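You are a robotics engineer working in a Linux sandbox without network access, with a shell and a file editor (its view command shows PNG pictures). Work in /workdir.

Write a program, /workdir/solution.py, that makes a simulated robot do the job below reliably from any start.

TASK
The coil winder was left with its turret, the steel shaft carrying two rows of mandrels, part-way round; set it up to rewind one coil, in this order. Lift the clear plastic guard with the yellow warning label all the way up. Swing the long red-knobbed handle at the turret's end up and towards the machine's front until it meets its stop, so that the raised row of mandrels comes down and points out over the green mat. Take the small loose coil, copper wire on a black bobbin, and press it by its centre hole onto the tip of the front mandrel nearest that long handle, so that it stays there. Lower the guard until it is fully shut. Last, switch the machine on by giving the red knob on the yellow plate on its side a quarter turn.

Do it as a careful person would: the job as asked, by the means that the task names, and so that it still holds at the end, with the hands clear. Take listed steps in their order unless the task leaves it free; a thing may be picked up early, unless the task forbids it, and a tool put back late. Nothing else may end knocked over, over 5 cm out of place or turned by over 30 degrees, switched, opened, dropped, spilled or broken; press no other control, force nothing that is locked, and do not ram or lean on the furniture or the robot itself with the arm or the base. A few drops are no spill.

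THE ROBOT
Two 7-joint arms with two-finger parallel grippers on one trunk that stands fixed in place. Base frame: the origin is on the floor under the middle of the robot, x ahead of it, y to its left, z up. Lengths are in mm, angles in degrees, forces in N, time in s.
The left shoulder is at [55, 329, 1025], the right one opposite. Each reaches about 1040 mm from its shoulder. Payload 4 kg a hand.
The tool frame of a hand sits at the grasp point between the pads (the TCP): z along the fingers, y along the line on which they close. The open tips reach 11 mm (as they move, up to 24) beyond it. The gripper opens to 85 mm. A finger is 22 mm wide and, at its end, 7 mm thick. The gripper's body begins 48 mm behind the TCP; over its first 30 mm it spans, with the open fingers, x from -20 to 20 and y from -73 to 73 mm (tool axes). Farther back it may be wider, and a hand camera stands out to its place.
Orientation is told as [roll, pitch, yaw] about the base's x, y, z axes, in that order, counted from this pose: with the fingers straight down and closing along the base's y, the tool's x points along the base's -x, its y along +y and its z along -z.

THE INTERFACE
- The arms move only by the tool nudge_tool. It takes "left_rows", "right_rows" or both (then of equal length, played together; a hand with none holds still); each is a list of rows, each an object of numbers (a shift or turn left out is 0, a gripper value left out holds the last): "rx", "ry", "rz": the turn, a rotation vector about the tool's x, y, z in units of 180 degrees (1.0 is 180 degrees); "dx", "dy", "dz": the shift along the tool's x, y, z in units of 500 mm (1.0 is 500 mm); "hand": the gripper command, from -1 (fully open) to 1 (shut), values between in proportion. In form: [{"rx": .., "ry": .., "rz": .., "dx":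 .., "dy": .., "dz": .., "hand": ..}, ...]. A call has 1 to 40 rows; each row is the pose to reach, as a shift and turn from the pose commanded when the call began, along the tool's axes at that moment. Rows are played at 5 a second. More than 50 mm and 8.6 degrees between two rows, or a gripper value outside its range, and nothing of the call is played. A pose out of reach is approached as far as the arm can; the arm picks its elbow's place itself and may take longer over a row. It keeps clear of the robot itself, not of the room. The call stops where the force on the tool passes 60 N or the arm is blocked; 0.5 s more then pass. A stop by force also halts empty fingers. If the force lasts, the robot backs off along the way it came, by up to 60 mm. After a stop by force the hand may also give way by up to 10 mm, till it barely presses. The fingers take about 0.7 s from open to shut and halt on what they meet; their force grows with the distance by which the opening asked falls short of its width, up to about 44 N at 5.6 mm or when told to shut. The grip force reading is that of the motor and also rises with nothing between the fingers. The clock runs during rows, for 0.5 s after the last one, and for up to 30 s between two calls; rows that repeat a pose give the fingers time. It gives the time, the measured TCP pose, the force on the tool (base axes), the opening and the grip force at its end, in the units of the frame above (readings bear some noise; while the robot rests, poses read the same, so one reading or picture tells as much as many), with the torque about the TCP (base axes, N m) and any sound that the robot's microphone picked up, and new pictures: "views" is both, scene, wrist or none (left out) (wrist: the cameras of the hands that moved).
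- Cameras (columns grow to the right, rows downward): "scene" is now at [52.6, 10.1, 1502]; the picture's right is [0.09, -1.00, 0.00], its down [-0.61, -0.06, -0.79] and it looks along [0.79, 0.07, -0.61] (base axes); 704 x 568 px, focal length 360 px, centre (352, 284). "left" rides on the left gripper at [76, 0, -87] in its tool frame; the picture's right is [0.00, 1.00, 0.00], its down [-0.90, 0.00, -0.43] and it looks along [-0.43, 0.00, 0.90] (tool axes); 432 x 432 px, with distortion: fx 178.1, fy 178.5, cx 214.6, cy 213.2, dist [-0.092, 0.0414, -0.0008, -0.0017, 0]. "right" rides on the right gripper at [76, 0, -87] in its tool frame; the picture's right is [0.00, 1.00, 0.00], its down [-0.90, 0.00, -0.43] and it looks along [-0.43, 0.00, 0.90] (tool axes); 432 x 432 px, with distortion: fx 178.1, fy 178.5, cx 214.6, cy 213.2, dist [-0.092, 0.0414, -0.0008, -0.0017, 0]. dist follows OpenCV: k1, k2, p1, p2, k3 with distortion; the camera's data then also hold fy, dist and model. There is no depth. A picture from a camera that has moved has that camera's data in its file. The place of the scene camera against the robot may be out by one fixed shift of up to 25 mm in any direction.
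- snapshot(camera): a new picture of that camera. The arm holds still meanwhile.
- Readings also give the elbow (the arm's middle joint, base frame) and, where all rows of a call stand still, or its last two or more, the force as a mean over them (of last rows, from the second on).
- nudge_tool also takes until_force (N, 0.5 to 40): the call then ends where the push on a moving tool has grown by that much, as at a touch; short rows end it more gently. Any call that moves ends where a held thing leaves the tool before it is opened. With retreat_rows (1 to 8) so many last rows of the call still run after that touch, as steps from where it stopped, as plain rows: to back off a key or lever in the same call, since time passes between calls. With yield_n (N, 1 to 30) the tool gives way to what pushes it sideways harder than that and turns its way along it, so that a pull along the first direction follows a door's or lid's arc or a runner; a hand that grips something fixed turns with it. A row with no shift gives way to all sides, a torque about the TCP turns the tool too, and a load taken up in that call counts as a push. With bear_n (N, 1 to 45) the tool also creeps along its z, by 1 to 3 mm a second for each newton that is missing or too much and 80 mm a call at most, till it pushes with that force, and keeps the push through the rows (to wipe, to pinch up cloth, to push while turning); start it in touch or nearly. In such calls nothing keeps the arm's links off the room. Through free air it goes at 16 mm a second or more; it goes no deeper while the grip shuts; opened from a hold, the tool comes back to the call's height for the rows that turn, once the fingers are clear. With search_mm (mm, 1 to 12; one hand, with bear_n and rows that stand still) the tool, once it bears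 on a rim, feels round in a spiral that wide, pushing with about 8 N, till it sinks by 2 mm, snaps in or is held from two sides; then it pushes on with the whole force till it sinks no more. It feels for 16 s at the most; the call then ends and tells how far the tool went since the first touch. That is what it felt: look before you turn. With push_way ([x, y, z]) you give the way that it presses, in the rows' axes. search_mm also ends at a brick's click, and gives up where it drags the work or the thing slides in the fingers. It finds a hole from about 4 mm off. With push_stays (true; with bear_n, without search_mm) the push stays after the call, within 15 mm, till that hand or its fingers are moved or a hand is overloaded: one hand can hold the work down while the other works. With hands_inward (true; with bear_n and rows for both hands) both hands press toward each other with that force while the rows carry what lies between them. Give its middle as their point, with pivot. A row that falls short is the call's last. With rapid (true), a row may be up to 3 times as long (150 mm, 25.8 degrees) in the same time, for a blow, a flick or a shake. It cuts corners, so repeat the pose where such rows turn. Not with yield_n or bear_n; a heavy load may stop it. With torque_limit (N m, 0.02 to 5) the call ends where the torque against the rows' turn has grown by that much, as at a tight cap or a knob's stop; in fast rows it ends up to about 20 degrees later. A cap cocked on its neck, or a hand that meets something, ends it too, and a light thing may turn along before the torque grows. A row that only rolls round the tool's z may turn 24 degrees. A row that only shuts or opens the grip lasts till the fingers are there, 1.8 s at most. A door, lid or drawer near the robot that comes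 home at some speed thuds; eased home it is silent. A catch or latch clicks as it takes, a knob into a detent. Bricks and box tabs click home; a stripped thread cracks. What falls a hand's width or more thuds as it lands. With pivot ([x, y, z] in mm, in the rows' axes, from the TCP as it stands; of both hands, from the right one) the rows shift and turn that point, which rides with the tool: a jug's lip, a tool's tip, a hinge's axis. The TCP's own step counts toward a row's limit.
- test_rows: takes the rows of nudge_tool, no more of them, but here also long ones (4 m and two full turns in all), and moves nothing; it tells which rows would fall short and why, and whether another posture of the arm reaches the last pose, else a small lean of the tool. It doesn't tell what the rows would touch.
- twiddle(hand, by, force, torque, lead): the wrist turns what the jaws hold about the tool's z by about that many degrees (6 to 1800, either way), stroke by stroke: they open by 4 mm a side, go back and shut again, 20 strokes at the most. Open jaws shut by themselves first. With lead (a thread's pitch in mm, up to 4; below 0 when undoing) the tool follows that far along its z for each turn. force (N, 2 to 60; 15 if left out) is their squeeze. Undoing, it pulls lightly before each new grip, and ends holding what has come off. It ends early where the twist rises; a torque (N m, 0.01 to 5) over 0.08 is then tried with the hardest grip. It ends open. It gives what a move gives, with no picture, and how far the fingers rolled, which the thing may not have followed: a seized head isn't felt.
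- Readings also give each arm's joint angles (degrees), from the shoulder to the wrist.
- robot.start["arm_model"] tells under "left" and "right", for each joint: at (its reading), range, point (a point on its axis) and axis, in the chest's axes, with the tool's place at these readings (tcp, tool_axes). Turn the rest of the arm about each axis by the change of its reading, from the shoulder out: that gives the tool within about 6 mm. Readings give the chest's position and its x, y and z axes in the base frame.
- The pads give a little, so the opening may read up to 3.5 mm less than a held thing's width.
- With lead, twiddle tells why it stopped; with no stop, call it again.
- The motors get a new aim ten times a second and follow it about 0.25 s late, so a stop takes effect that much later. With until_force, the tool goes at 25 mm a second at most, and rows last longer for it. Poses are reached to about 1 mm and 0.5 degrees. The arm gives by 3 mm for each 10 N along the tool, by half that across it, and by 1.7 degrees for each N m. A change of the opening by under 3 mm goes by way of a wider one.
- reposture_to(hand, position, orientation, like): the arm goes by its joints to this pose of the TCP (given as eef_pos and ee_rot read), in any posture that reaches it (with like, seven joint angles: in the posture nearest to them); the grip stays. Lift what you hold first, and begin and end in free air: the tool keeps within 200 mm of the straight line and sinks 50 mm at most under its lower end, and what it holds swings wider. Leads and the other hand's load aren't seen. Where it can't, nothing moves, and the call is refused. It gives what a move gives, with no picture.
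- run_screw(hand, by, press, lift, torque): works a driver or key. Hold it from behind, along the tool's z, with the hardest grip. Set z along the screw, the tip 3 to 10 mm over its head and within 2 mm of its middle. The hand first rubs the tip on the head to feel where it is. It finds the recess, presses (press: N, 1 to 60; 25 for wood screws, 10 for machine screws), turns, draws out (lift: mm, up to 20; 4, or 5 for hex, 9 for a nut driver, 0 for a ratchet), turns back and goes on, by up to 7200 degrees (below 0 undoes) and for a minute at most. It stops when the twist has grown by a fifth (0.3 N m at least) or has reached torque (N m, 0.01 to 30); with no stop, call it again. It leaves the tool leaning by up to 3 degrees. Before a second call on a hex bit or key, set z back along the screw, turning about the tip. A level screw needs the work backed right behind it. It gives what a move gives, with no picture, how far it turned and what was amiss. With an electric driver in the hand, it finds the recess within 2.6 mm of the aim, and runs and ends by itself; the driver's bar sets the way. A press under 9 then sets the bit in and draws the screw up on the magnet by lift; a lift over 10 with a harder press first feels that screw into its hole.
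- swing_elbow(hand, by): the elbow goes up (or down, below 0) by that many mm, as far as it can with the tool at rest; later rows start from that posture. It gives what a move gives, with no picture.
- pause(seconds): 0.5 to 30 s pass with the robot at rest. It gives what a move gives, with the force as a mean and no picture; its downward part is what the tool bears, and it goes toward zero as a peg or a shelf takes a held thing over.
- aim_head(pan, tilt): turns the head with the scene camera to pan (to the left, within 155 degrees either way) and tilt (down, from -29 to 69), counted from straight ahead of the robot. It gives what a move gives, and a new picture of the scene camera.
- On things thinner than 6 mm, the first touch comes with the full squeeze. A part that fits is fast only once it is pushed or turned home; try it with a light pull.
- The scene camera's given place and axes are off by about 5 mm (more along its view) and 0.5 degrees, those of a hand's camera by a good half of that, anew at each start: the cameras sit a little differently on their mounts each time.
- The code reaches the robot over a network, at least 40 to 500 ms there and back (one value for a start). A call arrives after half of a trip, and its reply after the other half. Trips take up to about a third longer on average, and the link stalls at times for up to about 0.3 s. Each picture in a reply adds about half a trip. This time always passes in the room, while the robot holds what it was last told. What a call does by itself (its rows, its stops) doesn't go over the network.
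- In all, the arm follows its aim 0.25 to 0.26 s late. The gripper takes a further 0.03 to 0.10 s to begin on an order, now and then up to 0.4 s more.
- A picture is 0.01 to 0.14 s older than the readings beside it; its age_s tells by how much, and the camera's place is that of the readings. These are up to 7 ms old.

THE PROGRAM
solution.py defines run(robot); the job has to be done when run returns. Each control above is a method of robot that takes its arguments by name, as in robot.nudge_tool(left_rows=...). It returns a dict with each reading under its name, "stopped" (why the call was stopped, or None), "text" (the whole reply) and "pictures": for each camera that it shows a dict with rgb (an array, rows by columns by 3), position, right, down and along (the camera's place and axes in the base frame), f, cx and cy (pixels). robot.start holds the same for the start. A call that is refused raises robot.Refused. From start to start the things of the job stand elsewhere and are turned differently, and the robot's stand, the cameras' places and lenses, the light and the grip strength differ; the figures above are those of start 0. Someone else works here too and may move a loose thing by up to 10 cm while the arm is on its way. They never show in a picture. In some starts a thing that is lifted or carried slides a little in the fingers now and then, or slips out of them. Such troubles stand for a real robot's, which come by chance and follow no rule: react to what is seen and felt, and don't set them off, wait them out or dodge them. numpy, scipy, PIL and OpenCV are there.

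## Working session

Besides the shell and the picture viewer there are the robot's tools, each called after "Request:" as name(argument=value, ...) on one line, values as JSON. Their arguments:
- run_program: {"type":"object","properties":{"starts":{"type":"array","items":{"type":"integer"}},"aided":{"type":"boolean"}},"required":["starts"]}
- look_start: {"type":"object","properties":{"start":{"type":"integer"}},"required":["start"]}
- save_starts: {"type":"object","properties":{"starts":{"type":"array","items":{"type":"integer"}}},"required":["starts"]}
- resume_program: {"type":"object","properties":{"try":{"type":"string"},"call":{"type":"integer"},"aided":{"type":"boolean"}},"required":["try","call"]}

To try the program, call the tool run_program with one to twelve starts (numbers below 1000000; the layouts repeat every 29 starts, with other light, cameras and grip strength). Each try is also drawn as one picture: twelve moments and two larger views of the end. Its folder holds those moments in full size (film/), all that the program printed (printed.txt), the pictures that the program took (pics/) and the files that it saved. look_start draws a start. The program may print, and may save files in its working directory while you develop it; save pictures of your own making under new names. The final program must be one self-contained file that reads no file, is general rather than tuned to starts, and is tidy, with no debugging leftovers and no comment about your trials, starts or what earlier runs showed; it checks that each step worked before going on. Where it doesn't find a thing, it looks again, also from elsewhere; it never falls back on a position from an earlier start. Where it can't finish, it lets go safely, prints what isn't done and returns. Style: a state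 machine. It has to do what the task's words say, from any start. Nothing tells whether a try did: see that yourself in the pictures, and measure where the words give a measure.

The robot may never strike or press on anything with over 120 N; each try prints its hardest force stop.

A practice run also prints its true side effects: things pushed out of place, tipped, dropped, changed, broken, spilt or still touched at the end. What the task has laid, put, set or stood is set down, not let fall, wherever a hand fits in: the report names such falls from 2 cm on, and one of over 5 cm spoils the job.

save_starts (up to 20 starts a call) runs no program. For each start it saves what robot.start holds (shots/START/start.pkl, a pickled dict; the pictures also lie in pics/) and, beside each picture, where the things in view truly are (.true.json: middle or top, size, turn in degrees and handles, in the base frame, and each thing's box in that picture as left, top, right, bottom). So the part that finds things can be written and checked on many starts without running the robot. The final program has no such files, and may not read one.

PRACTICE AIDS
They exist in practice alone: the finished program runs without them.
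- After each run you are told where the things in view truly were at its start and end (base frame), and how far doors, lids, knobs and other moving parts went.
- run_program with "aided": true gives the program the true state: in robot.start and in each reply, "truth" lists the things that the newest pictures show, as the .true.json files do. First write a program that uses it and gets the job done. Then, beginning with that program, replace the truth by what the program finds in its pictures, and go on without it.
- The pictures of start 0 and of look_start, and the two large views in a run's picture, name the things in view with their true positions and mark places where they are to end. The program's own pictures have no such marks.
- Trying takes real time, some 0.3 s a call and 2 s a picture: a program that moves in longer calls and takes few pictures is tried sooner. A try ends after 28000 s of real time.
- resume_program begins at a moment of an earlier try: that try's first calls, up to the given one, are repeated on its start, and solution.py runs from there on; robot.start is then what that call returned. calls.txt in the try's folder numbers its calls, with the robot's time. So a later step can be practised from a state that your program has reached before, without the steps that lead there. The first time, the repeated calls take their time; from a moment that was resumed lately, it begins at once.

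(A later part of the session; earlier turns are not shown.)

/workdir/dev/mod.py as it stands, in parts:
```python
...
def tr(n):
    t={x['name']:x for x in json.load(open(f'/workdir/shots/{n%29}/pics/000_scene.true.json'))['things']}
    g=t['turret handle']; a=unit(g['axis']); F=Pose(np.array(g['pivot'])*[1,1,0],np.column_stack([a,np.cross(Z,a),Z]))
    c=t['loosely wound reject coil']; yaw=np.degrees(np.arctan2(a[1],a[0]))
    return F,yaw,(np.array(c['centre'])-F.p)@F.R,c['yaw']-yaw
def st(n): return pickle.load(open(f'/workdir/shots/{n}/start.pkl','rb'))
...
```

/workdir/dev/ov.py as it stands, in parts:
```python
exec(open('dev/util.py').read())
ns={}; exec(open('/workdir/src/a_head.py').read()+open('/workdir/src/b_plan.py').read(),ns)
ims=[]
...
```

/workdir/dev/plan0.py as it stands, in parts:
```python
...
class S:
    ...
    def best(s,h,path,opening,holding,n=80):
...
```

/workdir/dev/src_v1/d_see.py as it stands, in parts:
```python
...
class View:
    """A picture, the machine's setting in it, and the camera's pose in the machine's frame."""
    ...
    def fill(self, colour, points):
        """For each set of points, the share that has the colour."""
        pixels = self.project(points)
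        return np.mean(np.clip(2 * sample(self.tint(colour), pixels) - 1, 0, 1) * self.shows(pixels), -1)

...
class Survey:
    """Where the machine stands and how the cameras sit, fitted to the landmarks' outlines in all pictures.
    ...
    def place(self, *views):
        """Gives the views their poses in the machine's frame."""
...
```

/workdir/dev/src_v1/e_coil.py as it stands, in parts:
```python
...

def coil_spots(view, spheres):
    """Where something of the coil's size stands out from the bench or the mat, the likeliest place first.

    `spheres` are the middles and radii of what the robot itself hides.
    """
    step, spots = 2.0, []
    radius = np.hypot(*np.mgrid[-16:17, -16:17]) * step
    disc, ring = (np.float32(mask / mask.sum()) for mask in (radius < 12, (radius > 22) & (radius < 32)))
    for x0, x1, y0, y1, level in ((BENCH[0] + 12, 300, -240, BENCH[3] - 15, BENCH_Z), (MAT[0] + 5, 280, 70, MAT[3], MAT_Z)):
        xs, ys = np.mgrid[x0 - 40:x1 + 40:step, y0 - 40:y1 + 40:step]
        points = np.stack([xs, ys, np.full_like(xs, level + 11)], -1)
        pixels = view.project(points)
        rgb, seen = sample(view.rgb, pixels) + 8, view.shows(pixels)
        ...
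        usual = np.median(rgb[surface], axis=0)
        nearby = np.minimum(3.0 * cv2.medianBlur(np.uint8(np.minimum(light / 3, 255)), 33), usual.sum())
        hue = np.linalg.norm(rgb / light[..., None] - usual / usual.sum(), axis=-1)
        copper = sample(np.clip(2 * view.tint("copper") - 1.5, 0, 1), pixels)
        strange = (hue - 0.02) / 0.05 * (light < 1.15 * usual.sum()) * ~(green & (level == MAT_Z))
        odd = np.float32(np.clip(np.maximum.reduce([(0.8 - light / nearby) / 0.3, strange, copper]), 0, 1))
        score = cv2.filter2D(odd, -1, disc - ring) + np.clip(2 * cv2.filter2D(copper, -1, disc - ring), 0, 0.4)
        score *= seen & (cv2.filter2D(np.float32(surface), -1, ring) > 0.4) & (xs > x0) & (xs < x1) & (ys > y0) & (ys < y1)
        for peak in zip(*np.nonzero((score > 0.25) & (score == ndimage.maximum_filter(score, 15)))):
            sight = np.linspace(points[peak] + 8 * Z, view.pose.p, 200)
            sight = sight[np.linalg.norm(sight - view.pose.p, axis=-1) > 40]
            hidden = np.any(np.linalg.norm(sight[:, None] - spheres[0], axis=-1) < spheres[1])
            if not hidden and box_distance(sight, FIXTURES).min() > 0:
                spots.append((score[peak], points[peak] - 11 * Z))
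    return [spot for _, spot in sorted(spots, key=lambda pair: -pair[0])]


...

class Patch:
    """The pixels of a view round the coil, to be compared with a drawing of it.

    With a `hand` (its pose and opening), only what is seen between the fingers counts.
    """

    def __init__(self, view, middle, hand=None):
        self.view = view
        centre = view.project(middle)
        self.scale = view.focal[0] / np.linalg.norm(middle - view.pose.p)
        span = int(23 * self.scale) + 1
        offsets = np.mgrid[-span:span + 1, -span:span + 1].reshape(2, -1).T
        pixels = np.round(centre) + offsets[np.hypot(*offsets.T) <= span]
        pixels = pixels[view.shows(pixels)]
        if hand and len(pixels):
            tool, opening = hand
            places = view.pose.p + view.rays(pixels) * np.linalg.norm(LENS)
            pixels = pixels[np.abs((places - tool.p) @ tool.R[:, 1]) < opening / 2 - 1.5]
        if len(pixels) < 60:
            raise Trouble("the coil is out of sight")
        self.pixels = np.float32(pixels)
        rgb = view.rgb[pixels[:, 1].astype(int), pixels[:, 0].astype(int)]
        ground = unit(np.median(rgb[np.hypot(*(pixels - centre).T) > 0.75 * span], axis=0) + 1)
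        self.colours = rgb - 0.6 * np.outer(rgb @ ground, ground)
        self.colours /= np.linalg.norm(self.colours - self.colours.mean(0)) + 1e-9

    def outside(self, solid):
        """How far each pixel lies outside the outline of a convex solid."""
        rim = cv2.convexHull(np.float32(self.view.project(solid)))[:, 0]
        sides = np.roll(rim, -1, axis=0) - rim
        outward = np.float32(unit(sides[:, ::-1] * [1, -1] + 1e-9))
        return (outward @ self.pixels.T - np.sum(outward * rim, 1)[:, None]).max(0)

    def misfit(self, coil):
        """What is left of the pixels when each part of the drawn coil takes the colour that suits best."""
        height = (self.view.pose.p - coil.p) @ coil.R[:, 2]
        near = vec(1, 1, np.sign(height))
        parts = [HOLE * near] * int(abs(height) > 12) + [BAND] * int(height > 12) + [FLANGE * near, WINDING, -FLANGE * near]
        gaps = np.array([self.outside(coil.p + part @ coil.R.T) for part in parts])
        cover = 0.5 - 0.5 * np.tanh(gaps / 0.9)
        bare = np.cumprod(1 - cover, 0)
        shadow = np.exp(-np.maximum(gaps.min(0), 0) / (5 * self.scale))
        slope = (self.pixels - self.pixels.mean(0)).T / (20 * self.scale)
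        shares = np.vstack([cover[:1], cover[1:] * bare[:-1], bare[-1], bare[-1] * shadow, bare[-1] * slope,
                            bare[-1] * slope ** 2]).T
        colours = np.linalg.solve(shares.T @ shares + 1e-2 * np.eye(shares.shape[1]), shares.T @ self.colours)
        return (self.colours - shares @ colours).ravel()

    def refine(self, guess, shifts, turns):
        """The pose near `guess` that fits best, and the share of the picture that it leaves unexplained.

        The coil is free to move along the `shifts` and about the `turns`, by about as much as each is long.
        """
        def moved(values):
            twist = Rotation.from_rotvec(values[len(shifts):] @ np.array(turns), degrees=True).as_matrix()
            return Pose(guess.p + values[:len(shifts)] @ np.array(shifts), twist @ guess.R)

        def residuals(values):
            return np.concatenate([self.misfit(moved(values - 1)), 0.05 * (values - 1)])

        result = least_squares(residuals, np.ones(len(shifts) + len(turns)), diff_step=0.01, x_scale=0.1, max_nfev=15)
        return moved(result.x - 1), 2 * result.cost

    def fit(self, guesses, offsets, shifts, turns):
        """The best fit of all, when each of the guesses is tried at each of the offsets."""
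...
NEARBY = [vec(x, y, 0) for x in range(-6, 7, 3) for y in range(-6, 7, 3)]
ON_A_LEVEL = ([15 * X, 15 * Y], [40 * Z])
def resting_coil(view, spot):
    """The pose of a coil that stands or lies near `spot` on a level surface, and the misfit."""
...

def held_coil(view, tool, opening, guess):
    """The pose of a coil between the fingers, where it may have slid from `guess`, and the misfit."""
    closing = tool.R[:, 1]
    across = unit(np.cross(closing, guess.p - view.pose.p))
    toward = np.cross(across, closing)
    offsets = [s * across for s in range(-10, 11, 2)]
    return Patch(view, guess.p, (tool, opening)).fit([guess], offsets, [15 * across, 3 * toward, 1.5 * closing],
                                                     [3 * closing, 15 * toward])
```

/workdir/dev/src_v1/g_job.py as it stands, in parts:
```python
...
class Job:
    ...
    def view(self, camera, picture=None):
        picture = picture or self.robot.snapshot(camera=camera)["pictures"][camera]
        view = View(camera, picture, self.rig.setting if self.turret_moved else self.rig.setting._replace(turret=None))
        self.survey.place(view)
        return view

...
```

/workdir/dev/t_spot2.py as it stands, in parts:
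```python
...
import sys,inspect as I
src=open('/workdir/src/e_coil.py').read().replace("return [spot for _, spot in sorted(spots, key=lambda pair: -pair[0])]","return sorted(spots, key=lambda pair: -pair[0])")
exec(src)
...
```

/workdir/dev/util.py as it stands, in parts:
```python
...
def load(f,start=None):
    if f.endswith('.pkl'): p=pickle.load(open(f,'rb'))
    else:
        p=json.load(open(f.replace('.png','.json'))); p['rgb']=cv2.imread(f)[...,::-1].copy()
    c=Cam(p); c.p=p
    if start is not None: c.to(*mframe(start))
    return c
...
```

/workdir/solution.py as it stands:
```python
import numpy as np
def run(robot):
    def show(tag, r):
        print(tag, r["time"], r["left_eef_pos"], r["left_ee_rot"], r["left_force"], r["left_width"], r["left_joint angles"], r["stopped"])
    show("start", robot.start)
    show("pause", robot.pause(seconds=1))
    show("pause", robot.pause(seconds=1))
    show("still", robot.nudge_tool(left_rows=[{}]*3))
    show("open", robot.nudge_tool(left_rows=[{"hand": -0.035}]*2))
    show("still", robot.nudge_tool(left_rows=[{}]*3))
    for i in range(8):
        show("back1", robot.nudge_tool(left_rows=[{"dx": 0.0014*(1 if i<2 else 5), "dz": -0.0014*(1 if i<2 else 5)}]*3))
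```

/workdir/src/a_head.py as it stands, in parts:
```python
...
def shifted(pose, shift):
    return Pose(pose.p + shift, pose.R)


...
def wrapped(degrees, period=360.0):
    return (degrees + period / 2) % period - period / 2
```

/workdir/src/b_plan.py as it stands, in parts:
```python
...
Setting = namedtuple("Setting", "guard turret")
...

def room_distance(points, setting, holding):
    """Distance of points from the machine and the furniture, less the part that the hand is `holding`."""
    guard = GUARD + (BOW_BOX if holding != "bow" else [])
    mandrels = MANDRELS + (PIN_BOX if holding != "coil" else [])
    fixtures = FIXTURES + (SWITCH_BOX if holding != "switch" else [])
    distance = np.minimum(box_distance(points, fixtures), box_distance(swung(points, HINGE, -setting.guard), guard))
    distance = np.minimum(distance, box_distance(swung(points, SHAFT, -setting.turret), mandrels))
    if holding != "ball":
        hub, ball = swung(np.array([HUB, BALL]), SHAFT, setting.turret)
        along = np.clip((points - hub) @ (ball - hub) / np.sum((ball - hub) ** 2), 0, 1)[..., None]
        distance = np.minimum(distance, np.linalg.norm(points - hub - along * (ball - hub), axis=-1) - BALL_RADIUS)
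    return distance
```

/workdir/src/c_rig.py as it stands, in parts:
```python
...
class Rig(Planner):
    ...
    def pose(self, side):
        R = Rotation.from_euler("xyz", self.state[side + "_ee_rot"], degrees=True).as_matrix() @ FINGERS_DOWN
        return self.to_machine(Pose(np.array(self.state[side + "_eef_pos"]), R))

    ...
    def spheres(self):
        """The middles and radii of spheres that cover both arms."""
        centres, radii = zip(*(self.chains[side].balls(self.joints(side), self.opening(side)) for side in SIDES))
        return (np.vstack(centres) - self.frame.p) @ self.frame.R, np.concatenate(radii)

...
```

View /workdir/v/a.png

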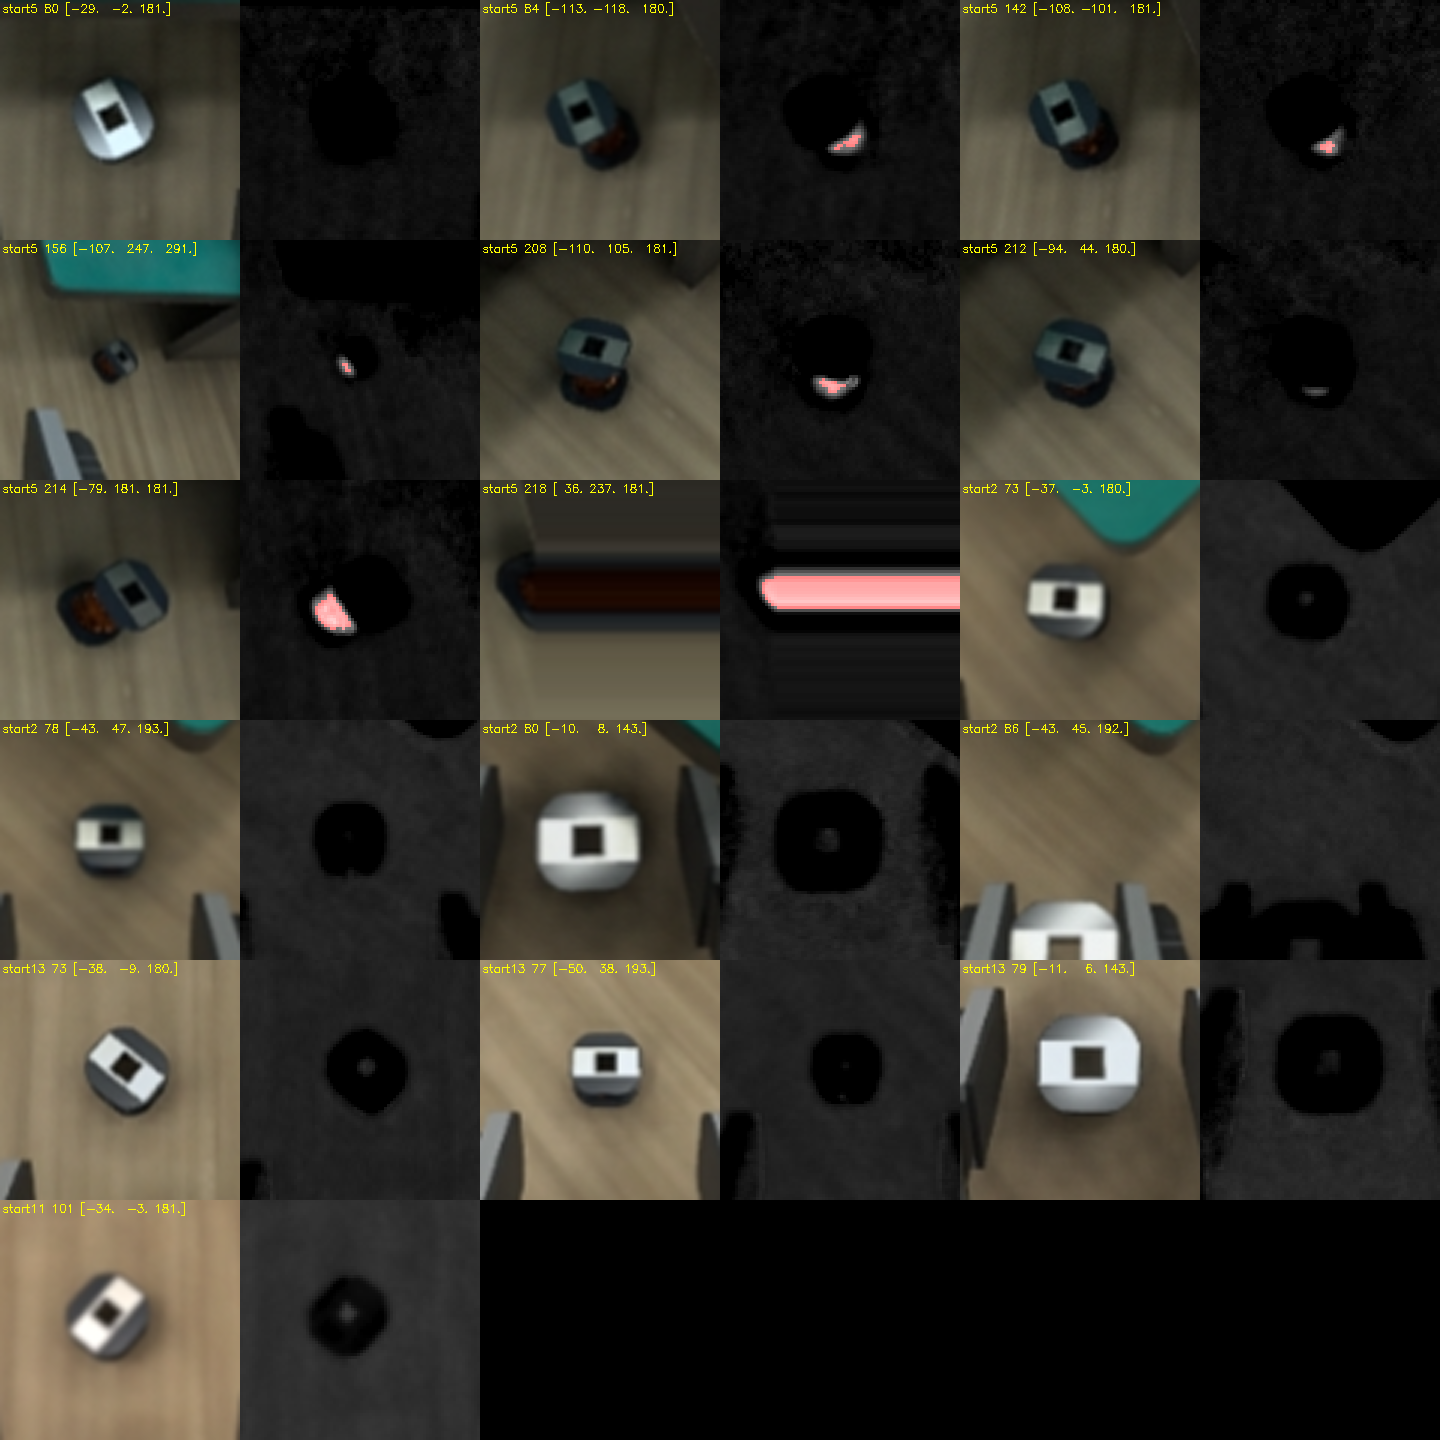

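```bash
cd /workdir && python3 - <<'E'
s=open('src/e_coil.py').read()
s=s.replace('''def coil_spots(view, spheres):
    """Where something of the coil's size stands out from the bench or the mat, the likeliest place first.

    `spheres` are the middles and radii of what the robot itself hides.
    """''','''def coil_spots(view, spheres):
    """Where something small, dark and coppery stands out from the bench or the mat, the likeliest place first.

    `spheres` are the middles and radii of what the robot itself hides.
    """''')
old=s[s.index("        for peak in zip("):s.index("    return [spot for _")]
new='''        for peak in zip(*np.nonzero((score > 0.5) & (score == ndimage.maximum_filter(score, 15)))):
            sight = np.linspace(points[peak] + 8 * Z, view.pose.p, 200)
            sight = sight[np.linalg.norm(sight - view.pose.p, axis=-1) > 50]
            if np.all(cdist(sight, spheres[0]) > spheres[1] + 6) and room_distance(sight, view.setting).min() > 0:
                spots.append((score[peak], points[peak] - 11 * Z))
'''
s=s.replace(old,new)
old=s[s.index("        self.colours = rgb - 0.6"):s.index("    def outside(")]
new='''        colours = rgb - 0.6 * np.outer(rgb @ ground, ground)
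        slope = (pixels - pixels.mean(0)).T / (20 * self.scale)
        self.shading = np.vstack([np.ones(len(pixels)), slope, slope ** 2])
        self.colours = colours / (np.linalg.norm(unexplained(self.shading, colours)) + 1e-9)

'''
s=s.replace(old,new)
old=s[s.index("        slope = (self.pixels - self.pixels.mean(0))"):s.index("    def refine(")]
new='''        shares = np.vstack([cover[:1], cover[1:] * bare[:-1], bare[-1] * shadow, bare[-1] * self.shading])
        return unexplained(shares, self.colours)

'''
s=s.replace(old,new)
s=s.replace('''class Patch:''','''def unexplained(shares, colours):
    """What is left of the pixels' colours when each row of `shares` is painted in the colour that suits best."""
    return (colours - shares.T @ np.linalg.solve(shares @ shares.T + 1e-2 * np.eye(len(shares)), shares @ colours)).ravel()


class Patch:''')
s=s.replace('''        """What is left of the pixels when each part of the drawn coil takes the colour that suits best."""''','''        """What a drawing of the coil leaves unexplained, on a scale on which bare ground leaves 1."""''')
s=s.replace('''        """The pose near `guess` that fits best, and the share of the picture that it leaves unexplained.''','''        """The pose near `guess` that fits best, and its misfit.''')
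s=s.replace('''def held_coil(''','''def shows_copper(view, middle):
    """Whether there is copper wire to be seen round this point."""
    return view.fill("copper", middle + 12 * GLOBE[:400]) > 0.05


def held_coil(''')
open('src/e_coil.py','w').write(s)
s=open('src/b_plan.py').read()
s=s.replace("def room_distance(points, setting, holding):","def room_distance(points, setting, holding=None):")
open('src/b_plan.py','w').write(s)
E
cat > /tmp/t.py <<'E'
exec(open('/workdir/dev/mod.py').read())
class R_: Refused=KeyError
for d,calls in (('013_start5',(80,84,142,156,208,212,214,226,239,251)),('013_start2',(73,78,80)),('013_start13',(73,77,79)),('013_start11',(101,104,106)),('013_start15',(70,74,76))):
    n=int(d.split('start')[1]); F,yaw,c,cy=tr(n); r=R_(); r.start=st(n%29); g=Rig(r)
    for call,cam,pic,setting,frame,rd in pickle.load(open(f'runs/{d}/pics.pkl','rb')):
        if call not in calls: continue
        s=Survey(); s.values[:3]=[*frame[0][:2],np.degrees(np.arctan2(frame[1][1,0],frame[1][0,0]))]
        v=View(cam,pic,Setting(*setting)); s.place(v)
        coil,m=resting_coil(v,c*[1,1,0]+710*Z)
        out=[]
        for off in (vec(45,0,0),vec(0,45,0),vec(-45,0,0),vec(0,-45,0)):
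            try:
                cc,mm=Patch(v,coil.p+off).fit([shifted(coil,off)],NEARBY,*ON_A_LEVEL); out.append(f'{mm:.2f}/{np.linalg.norm(cc.p-coil.p-off):.0f}')
            except Trouble: pass
        print(d,call,(v.pose.p-c).round(),'err',(coil.p-c),f'yaw {wrapped(np.degrees(np.arctan2(coil.R[1,0],coil.R[0,0]))-cy,180):.0f} z{coil.R[2,2]:.0f} misfit {m:.2f} copper {v.fill("copper",coil.p+12*GLOBE[:400]):.2f} bare',out,sorted(rd)[:3])
E
python3 /tmp/t.py
```

```text
013_start5 80 [-29.  -2. 181.] err [-1.2  2.4  0.5] yaw -0 z1 misfit 0.30 copper 0.00 bare ['0.55/9', '0.60/13', '0.67/10', '0.85/11'] ['stopped', 'taken', 'truth']
013_start5 84 [-113. -118.  180.] err [-2.9  1.   0.5] yaw -0 z1 misfit 0.09 copper 0.08 bare ['1.14/12', '0.67/12', '0.77/11', '1.33/14'] ['stopped', 'taken', 'truth']
013_start5 142 [-108. -101.  181.] err [-2.8  1.   0.5] yaw -0 z1 misfit 0.09 copper 0.06 bare ['1.11/14', '0.78/13', '0.88/14', '0.63/15'] ['stopped', 'taken', 'truth']
013_start5 156 [-107.  247.  291.] err [-1.1  5.8  0.5] yaw -2 z1 misfit 0.18 copper 0.09 bare ['0.77/15', '0.54/15', '0.63/7', '0.69/9'] ['stopped', 'taken', 'truth']
013_start5 208 [-110.  105.  181.] err [-0.6  3.8  0.5] yaw 0 z1 misfit 0.21 copper 0.08 bare ['0.61/7', '0.89/14', '0.66/10', '0.96/4'] ['stopped', 'taken', 'truth']
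013_start5 212 [-94.  44. 180.] err [-0.6  2.6  0.5] yaw -1 z1 misfit 0.19 copper 0.00 bare ['0.62/13', '1.09/12', '0.59/11', '0.78/9'] ['stopped', 'taken', 'truth']
013_start5 214 [-79. 181. 181.] err [-2.2  5.1  0.5] yaw -0 z1 misfit 0.16 copper 0.18 bare ['0.90/11', '0.54/15', '0.71/9', '0.60/11'] ['stopped', 'taken', 'truth']
013_start5 226 [-110.  106.  180.] err [-0.7  2.6  0.5] yaw -1 z1 misfit 0.20 copper 0.12 bare ['0.61/7', '0.88/14', '0.65/10', '0.84/3'] ['stopped', 'taken', 'truth']
013_start5 239 [-107.  116.  181.] err [-0.3  2.8  0.5] yaw -0 z1 misfit 0.19 copper 0.12 bare ['0.60/7', '0.75/14', '0.68/5', '0.76/9'] ['stopped', 'taken', 'truth']
013_start5 251 [-109.  -99.  181.] err [-2.6  0.   0.5] yaw 0 z1 misfit 0.10 copper 0.06 bare ['1.28/14', '0.66/14', '0.91/13', '1.37/14'] ['stopped', 'taken', 'truth']
013_start2 73 [-37.  -3. 180.] err [1.4 3.3 0.5] yaw 0 z1 misfit 0.05 copper 0.00 bare ['1.23/18', '0.65/10', '0.72/9', '0.39/12'] ['stopped', 'taken', 'truth']
013_start2 78 [-43.  47. 193.] err [1.6 3.6 0.5] yaw -1 z1 misfit 0.17 copper 0.00 bare ['2.55/11', '0.75/11', '0.63/8', '0.63/12'] ['stopped', 'taken', 'truth']
013_start2 80 [-10.   8. 143.] err [1.4 2.7 0.5] yaw 1 z1 misfit 0.11 copper 0.00 bare ['0.98/7', '0.77/13', '0.82/8', '0.65/10'] ['stopped', 'taken', 'truth']
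013_start13 73 [-38.  -9. 180.] err [ 2.1 -2.5  0.5] yaw -1 z1 misfit 0.04 copper 0.00 bare ['0.58/9', '0.88/7', '0.70/15', '0.88/7'] ['stopped', 'taken', 'truth']
013_start13 77 [-50.  38. 193.] err [ 1.2 -3.9  0.5] yaw -1 z1 misfit 0.06 copper 0.00 bare ['0.64/13', '0.69/7', '0.61/12', '0.84/10'] ['stopped', 'taken', 'truth']
013_start13 79 [-11.   6. 143.] err [ 1.2 -4.   0.5] yaw 1 z1 misfit 0.14 copper 0.00 bare ['0.78/11', '0.83/7', '0.62/12', '0.95/10'] ['stopped', 'taken', 'truth']
013_start11 101 [-34.  -3. 181.] err [0.2 4.  0.5] yaw -0 z1 misfit 0.05 copper 0.00 bare ['0.53/11', '0.68/10', '0.85/7', '0.64/9'] ['stopped', 'taken', 'truth']
013_start11 104 [-49.  41. 193.] err [2.1 1.8 0.5] yaw -0 z1 misfit 0.04 copper 0.00 bare ['0.66/10', '0.51/10', '0.60/8', '0.72/12'] ['stopped', 'taken', 'truth']
013_start11 106 [-12.   9. 142.] err [1.7 1.8 0.5] yaw -1 z1 misfit 0.20 copper 0.00 bare ['0.83/7', '0.74/10', '0.41/11', '0.92/9'] ['stopped', 'taken', 'truth']
013_start15 70 [-41.  -7. 180.] err [-3.6  1.9  0.5] yaw -1 z1 misfit 0.07 copper 0.00 bare ['0.81/10', '0.61/2', '0.86/15', '0.75/15'] ['stopped', 'taken', 'truth']
013_start15 74 [-41.  50. 191.] err [-1.2  3.   0.5] yaw -1 z1 misfit 0.11 copper 0.00 bare ['0.66/11', '0.82/11', '0.60/9', '0.88/8'] ['stopped', 'taken', 'truth']
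013_start15 76 [-11.  10. 142.] err [-0.1  1.1  0.5] yaw 3 z1 misfit 0.19 copper 0.00 bare ['0.85/11', '0.55/16', '0.79/10', '0.92/14'] ['stopped', 'taken', 'truth']
```

```bash
cd /workdir && ls -la . src dev && wc -l src/* && cat build.sh && cat src/a_head.py src/b_plan.py
```

```text
.:
total 68
drwxr-xr-x 10 agent agent 4096 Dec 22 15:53 .
drwxr-xr-x 22 root  root  4096 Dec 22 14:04 ..
drwxr-xr-x  2 agent agent 4096 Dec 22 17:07 __pycache__
-rwxr-xr-x  1 agent agent  214 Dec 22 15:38 build.sh
-rw-r--r--  1 agent agent  186 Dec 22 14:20 crop.py
drwxr-xr-x  3 agent agent 4096 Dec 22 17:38 dev
-rwxr-xr-x  1 agent agent  271 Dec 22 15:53 lg.sh
-rw-r--r--  1 agent agent  713 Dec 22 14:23 mont.py
drwxr-xr-x  2 agent agent 4096 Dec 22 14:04 pics
-rw-r--r--  1 agent agent  169 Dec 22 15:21 pr.sh
drwxr-xr-x 22 agent agent 4096 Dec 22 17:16 runs
drwxr-xr-x 42 agent agent 4096 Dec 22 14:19 shots
-rw-r--r--  1 agent agent  630 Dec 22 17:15 solution.py
drwxr-xr-x  2 agent agent 4096 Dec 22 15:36 src
drwxr-xr-x  3 agent agent 4096 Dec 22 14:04 start0
-rw-r--r--  1 agent agent  745 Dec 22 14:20 tab.py
drwxr-xr-x  2 agent agent 4096 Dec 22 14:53 v

dev:
total 156
drwxr-xr-x  3 agent agent 4096 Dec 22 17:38 .
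drwxr-xr-x 10 agent agent 4096 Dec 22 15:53 ..
-rw-r--r--  1 agent agent 2934 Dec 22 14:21 base.py
-rw-r--r--  1 agent agent 3676 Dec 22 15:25 calib.py
-rw-r--r--  1 agent agent 1383 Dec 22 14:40 dbg.py
-rw-r--r--  1 agent agent 1565 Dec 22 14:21 e1.py
-rw-r--r--  1 agent agent 1460 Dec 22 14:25 e2.py
-rw-r--r--  1 agent agent 1302 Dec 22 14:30 e3.py
-rw-r--r--  1 agent agent 2613 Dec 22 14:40 e4.py
-rw-r--r--  1 agent agent 1668 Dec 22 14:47 e5.py
-rw-r--r--  1 agent agent 1273 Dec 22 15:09 e6.py
-rw-r--r--  1 agent agent 2160 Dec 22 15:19 e7.py
-rw-r--r--  1 agent agent 1830 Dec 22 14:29 geo.py
-rw-r--r--  1 agent agent  920 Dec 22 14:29 geo2.py
-rw-r--r--  1 agent agent 1110 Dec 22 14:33 geo3.py
-rw-r--r--  1 agent agent 1599 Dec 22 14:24 kin.py
-rw-r--r--  1 agent agent 1205 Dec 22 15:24 mod.py
-rw-r--r--  1 agent agent  705 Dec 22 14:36 ov.py
-rw-r--r--  1 agent agent  689 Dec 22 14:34 p1.py
-rw-r--r--  1 agent agent 1064 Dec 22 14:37 p2.py
-rw-r--r--  1 agent agent 1196 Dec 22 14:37 p3.py
-rw-r--r--  1 agent agent 2015 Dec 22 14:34 plan0.py
drwxr-xr-x  2 agent agent 4096 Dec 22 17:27 src_v1
-rw-r--r--  1 agent agent 1435 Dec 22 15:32 t_dim.py
-rw-r--r--  1 agent agent 1585 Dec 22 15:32 t_fit.py
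-rw-r--r--  1 agent agent  727 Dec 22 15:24 t_loc.py
-rw-r--r--  1 agent agent 1303 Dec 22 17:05 t_null.py
-rw-r--r--  1 agent agent 3082 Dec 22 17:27 t_plan.py
-rw-r--r--  1 agent agent 1119 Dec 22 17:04 t_rep.py
-rw-r--r--  1 agent agent 1006 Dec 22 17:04 t_rep2.py
-rw-r--r--  1 agent agent 1019 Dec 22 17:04 t_rep3.py
-rw-r--r--  1 agent agent 1100 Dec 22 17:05 t_rep4.py
-rw-r--r--  1 agent agent  866 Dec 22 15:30 t_spot.py
-rw-r--r--  1 agent agent 1172 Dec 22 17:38 t_spot2.py
-rw-r--r--  1 agent agent 2459 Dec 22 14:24 util.py
-rw-r--r--  1 agent agent  884 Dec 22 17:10 v_round.py
-rw-r--r--  1 agent agent 5211 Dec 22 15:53 wrap.py
-rw-r--r--  1 agent agent  271 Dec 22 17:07 x_round.py

src:
total 84
drwxr-xr-x  2 agent agent  4096 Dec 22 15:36 .
drwxr-xr-x 10 agent agent  4096 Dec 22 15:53 ..
-rw-r--r--  1 agent agent  3433 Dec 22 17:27 a_head.py
-rw-r--r--  1 agent agent  7493 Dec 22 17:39 b_plan.py
-rw-r--r--  1 agent agent 14290 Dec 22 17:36 c_rig.py
-rw-r--r--  1 agent agent 12144 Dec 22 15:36 d_see.py
-rw-r--r--  1 agent agent  8433 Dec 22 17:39 e_coil.py
-rw-r--r--  1 agent agent  6848 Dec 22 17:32 f_ways.py
-rw-r--r--  1 agent agent 16308 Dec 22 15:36 g_job.py
  114 src/a_head.py
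  137 src/b_plan.py
  269 src/c_rig.py
  233 src/d_see.py
  152 src/e_coil.py
  156 src/f_ways.py
  370 src/g_job.py
 1431 total
#!/bin/sh
# build.sh [dev [extra]]
cd /workdir
cat src/*.py > solution.py
[ -n "$1" ] && cat dev/wrap.py >> solution.py
[ -n "$2" ] && cat "$2" >> solution.py
python3 -m py_compile solution.py && wc -l solution.py
"""Sets up the coil winder: guard up, turret round, coil on, guard down, switch on.

Lengths are in mm, angles in degrees and forces in N. Once the machine is found, all poses are in the
machine's frame: X along the turret's shaft away from the long handle, Y towards the green mat, Z up,
with the origin on the floor under the middle of the shaft.
"""
import itertools
from collections import Counter, namedtuple
from contextlib import suppress
from enum import Enum

import cv2
import numpy as np
from scipy import ndimage
from scipy.optimize import least_squares
from scipy.spatial.distance import cdist
from scipy.spatial.transform import Rotation

X, Y, Z = np.eye(3)
SIDES = ("left", "right")

# The hand
FINGERS_DOWN = np.diag([-1.0, 1.0, -1.0])
FULL_OPENING = 85.0
LENS = np.array([76.0, 0.0, -87.0])
LENS_TILT = 25.6
FINGERTIP = 22.0
PAD_HALF_WIDTH = 11.0

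# The machine's dimensions
BENCH_Z, MAT_Z = 710.0, 800.0
SHAFT = np.array([0.0, 0.0, 972.0])
BALL = np.array([-441.5, -11.5, 1060.8])
BALL_RADIUS = 17.0
HINGE = np.array([0.0, -294.0, 1122.0])
BOW = np.array([-137.0, -174.0, 1124.0])
GUARD_SWING = 100.0
SWITCH = np.array([-335.0, -309.0, 945.0])
PIN_TIP = np.array([-226.0, 127.0, 937.0])
BENCH = (-420.0, 800.0, -890.0, 605.0, 0.0, BENCH_Z)
MAT = (-301.5, 300.0, 60.0, 214.8, MAT_Z, MAT_Z)
PLATE = (-327.3, -323.0, -332.7, -285.7, 923.0, 970.0)
LABEL = (-20.0, 61.0, -237.3, -217.0, 1090.0, 1090.0)
COIL = np.array([25.6, 23.4, 19.0])


class Trouble(Exception):
    """A step that did not go as planned."""


# ---------------------------------------------------------------- geometry

Pose = namedtuple("Pose", "p R")


def vec(*values):
    return np.array(values, float)


def unit(v):
    return np.asarray(v, float) / np.linalg.norm(v, axis=-1, keepdims=True)


def turn(axis, degrees):
    return Rotation.from_rotvec(unit(axis) * np.radians(degrees)).as_matrix()


def axes(z, x):
    """The rotation with this z axis and an x axis as near to `x` as it can be."""
    z = unit(z)
    x = unit(x - z * (x @ z))
    return np.column_stack([x, np.cross(z, x), z])


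def swung(point, pivot, degrees):
    """A point of a part that has turned about an axis along X through `pivot`."""
    return (point - pivot) @ turn(X, degrees).T + pivot


def backed(pose, distance):
    return Pose(pose.p - distance * pose.R[:, 2], pose.R)


def shifted(pose, shift):
    return Pose(pose.p + shift, pose.R)


def looking(eye, target, up):
    """The tool pose that puts its camera at `eye`, aimed at `target`, with `up` at the picture's top."""
    R = axes(target - eye, up) @ turn(Y, LENS_TILT)
    return Pose(eye - R @ LENS, R)


def between(start, end, step, angle):
    """Evenly spaced poses from just after `start` to `end`."""
    twist = Rotation.from_matrix(start.R.T @ end.R).as_rotvec()
    count = max(np.linalg.norm(end.p - start.p) / step, np.degrees(np.linalg.norm(twist)) / angle, 1)
    parts = np.linspace(0, 1, int(np.ceil(count)) + 1)[1:]
    return [Pose(start.p + s * (end.p - start.p), start.R @ Rotation.from_rotvec(s * twist).as_matrix())
            for s in parts]


def corners(box):
    """The corners of a box that is given as (x0, x1, y0, y1, z0, z1)."""
    return np.array(list(itertools.product(box[:2], box[2:4], box[4:])), float)


def other(side):
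    return SIDES[1 - SIDES.index(side)]


def wrapped(degrees, period=360.0):
    return (degrees + period / 2) % period - period / 2


# ---------------------------------------------------------------- the arms and the room

class Chain:
    """Kinematics of one arm in the base frame, for arrays of postures."""

    LEVER = 300.0

    def __init__(self, start, side):
        model = start["arm_model"][side]
        chest, origin = np.array(start["chest axes"]).T, np.array(start["chest position"])
        self.points = np.array(model["point"]) @ chest.T + origin
        self.axes = unit(np.array(model["axis"]) @ chest.T)
        self.tcp = chest @ model["tcp"] + origin
        self.tool = Rotation.from_matrix(chest @ np.array(model["tool_axes"]).T).as_matrix()
        self.at = np.array(model["at"])
        self.low, self.high = np.array(model["range"]).T
        self.cross = np.array([np.cross(np.eye(3), axis) for axis in self.axes])
        x, y, _ = self.points[0]
        self.post = (x - 42, x + 42, y - 42, y + 42, 740, 1060)

    def forward(self, q):
        """The tool's pose, and a point on and the direction of each joint's axis."""
        angle = np.radians(q - self.at)[..., None, None]
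        turns = np.eye(3) + np.sin(angle) * self.cross + (1 - np.cos(angle)) * (self.cross @ self.cross)
        R, t = np.broadcast_to(np.eye(3), q.shape[:-1] + (3, 3)), 0.0
        points, directions = np.empty((2,) + q.shape + (3,))
        for i in range(7):
            points[..., i, :] = R @ self.points[i] + t
            directions[..., i, :] = R @ self.axes[i]
            R = R @ turns[..., i, :, :]
            t = points[..., i, :] - R @ self.points[i]
        return Pose(R @ self.tcp + t, R @ self.tool), points, directions

    def jacobian(self, q):
        """The tool's pose, and how each joint moves it (in units of LEVER) and turns it."""
        tool, points, directions = self.forward(q)
        return tool, np.concatenate([np.cross(directions, tool.p[..., None, :] - points) / self.LEVER, directions], -1)

    def inverse(self, q, goal, rounds):
        """Moves the postures `q` towards `goal` by least joint motion; also gives the miss in mm."""
        for left in range(rounds, -1, -1):
            tool, J = self.jacobian(q)
            twist = Rotation.from_matrix(goal.R @ tool.R.swapaxes(1, 2)).as_rotvec()
            miss = np.concatenate([(goal.p - tool.p) / self.LEVER, twist], -1)
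            if left:
                step = (J @ np.linalg.solve(J.swapaxes(1, 2) @ J + 1e-3 * np.eye(6), miss[..., None]))[..., 0]
                step /= np.maximum(1, np.abs(step).max(-1, keepdims=True) / 0.6)
                q = np.clip(q + np.degrees(step), self.low, self.high)
        return q, np.linalg.norm(miss, axis=-1) * self.LEVER

    def freedom(self, q):
        """How far the posture is from the joints' ends and from postures that jam, scaled to compare with mm."""
        J = self.jacobian(q)[1]
        ends = np.minimum(q - self.low, self.high - q) * [2.5, 3, 2.5, 7, 2.5, 3, 2.5]
        return np.minimum(ends.min(-1), 65 * np.sqrt(np.abs(np.linalg.det(J.swapaxes(-1, -2) @ J))))

    def balls(self, q, opening):
        """Spheres that cover the arm: upper arm, forearm, hand, and last the four of the fingers."""
        tool, points, _ = self.forward(q)
        shoulder, elbow, wrist = points[..., 1, :], points[..., 3, :], points[..., 5, :]
        arm = [shoulder + s * (elbow - shoulder) for s in np.linspace(0, 1, 7)]
        arm += [elbow + s * (wrist - elbow) for s in np.linspace(0, 1, 6)[1:]]
        half = opening / 2
        hand = np.array(
            [(0, 0, -255, 48), (0, 0, -205, 45), (0, 0, -160, 44), (0, 0, -120, 42), (0, 0, -85, 34),
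             (81, 0, -97, 18), (55, 0, -112, 14), (56, 25, -153, 22), (56, -25, -153, 22), (-47, 0, -106, 19)]
            + [(0, s * (26 + half * 0.65), -62, 22) for s in (-1, 1)]
            + [(0, s * (half + 14), -32, 17) for s in (-1, 1)]
            + [(0, s * (half + 2), z, 12) for z in (-6, 11 - half / 4) for s in (-1, 1)], float)
        centres = tool.p[..., None, :] + hand[:, :3] @ np.swapaxes(tool.R, -1, -2)
        radii = np.concatenate([[62, 58, 54, 52, 52, 56, 62, 54, 50, 50, 52, 58], hand[:, 3]])
        return np.concatenate([np.stack(arm, -2), centres], -2), radii


def box_distance(points, boxes):
    """Distance of each point from the nearest of some boxes, given as (x0, x1, y0, y1, z0, z1)."""
    boxes = np.asarray(boxes, np.float32)
    points = points.astype(np.float32)
    total = 0
    for i in range(3):
        along = points[..., i, None]
        total = total + np.maximum(np.maximum(boxes[:, 2 * i] - along, along - boxes[:, 2 * i + 1]), 0) ** 2
    return np.sqrt(total.min(-1))


TRUNK = [(-130, 170, -462, 462, 0, 742), (-75, -25, -25, 25, 740, 1450), (-130, 85, -110, 110, 1430, 1600)]
FIXTURES = [
    BENCH,
    (-2500, 800, -1500, -880, 0, 2500),             # wall
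    (-2500, -1080, -890, -400, 0, 1000),            # cabinet
    (-2500, 800, 620, 2500, 0, 830),                # crate of spare bobbins
    (-2500, 0, -890, 620, 0, 600),                  # parcels on the floor
    (-400, -340, -890, -820, 700, 990),             # plug
    (-303, 305, -250, 216, 786, MAT_Z),             # shelf with the mat
    (-255, 260, -250, 120, BENCH_Z, 786),
    (-275, 290, -250, 85, MAT_Z, 828),              # empty bobbins
    (-200, 290, -250, 60, MAT_Z, 850),
    (-90, 10, 200, 275, BENCH_Z, 810),              # tape
    (-320, -280, -165, 68, BENCH_Z, 830),           # turret's pedestal
    (-320, -280, -165, 60, 830, 900),
    (-325, -285, -75, 50, 900, 1012),
    (-345, -300, -46, 46, 926, 1018),               # hub
    (-367, -340, -24, 24, 948, 996),
    (-300, 400, -55, 55, 915, 1025),                # shaft
    (-323, 330, -582, -243, BENCH_Z, 1106),         # housing
    (-217, -183, -316, -235, 1100, 1136),           # guard's hinge
    (-233, 285, -530, -514, 1100, 1240),            # tensioners
    (-243, 292, -567, -481, 1234, 1316),
    (-231, 280, -490, -330, 1312, 1356),
    (330, 700, -300, 300, BENCH_Z, 1200),           # control panel
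]
SWITCH_BOX = [(-356, -320, -334, -284, 920, 970)]
GUARD = [(-340, 385, -246, -92, 1085, 1093), (-340, -332, -246, -92, 975, 1093),
         (-212, -188, -250, -180, 1093, 1102), (-212, -188, -290, -228, 1093, 1133)]
BOW_BOX = [(-150, -50, -179, -169, 1093, 1129)]
MANDRELS = [(-245, 300, 0, 108, 922, 975), (-250, 300, -128, 0, 969, 1022), (-140, 280, 100, 128, 932, 942)]
PIN_BOX = [(-240, -212, 100, 128, 923, 951)]
HUB = np.array([-360.0, -2.0, 982.0])

Setting = namedtuple("Setting", "guard turret")
"""How far the guard is up, and how far the turret is from its front stop."""


def room_distance(points, setting, holding=None):
    """Distance of points from the machine and the furniture, less the part that the hand is `holding`."""
    guard = GUARD + (BOW_BOX if holding != "bow" else [])
    mandrels = MANDRELS + (PIN_BOX if holding != "coil" else [])
    fixtures = FIXTURES + (SWITCH_BOX if holding != "switch" else [])
    distance = np.minimum(box_distance(points, fixtures), box_distance(swung(points, HINGE, -setting.guard), guard))
    distance = np.minimum(distance, box_distance(swung(points, SHAFT, -setting.turret), mandrels))
    if holding != "ball":
        hub, ball = swung(np.array([HUB, BALL]), SHAFT, setting.turret)
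        along = np.clip((points - hub) @ (ball - hub) / np.sum((ball - hub) ** 2), 0, 1)[..., None]
        distance = np.minimum(distance, np.linalg.norm(points - hub - along * (ball - hub), axis=-1) - BALL_RADIUS)
    return distance
```

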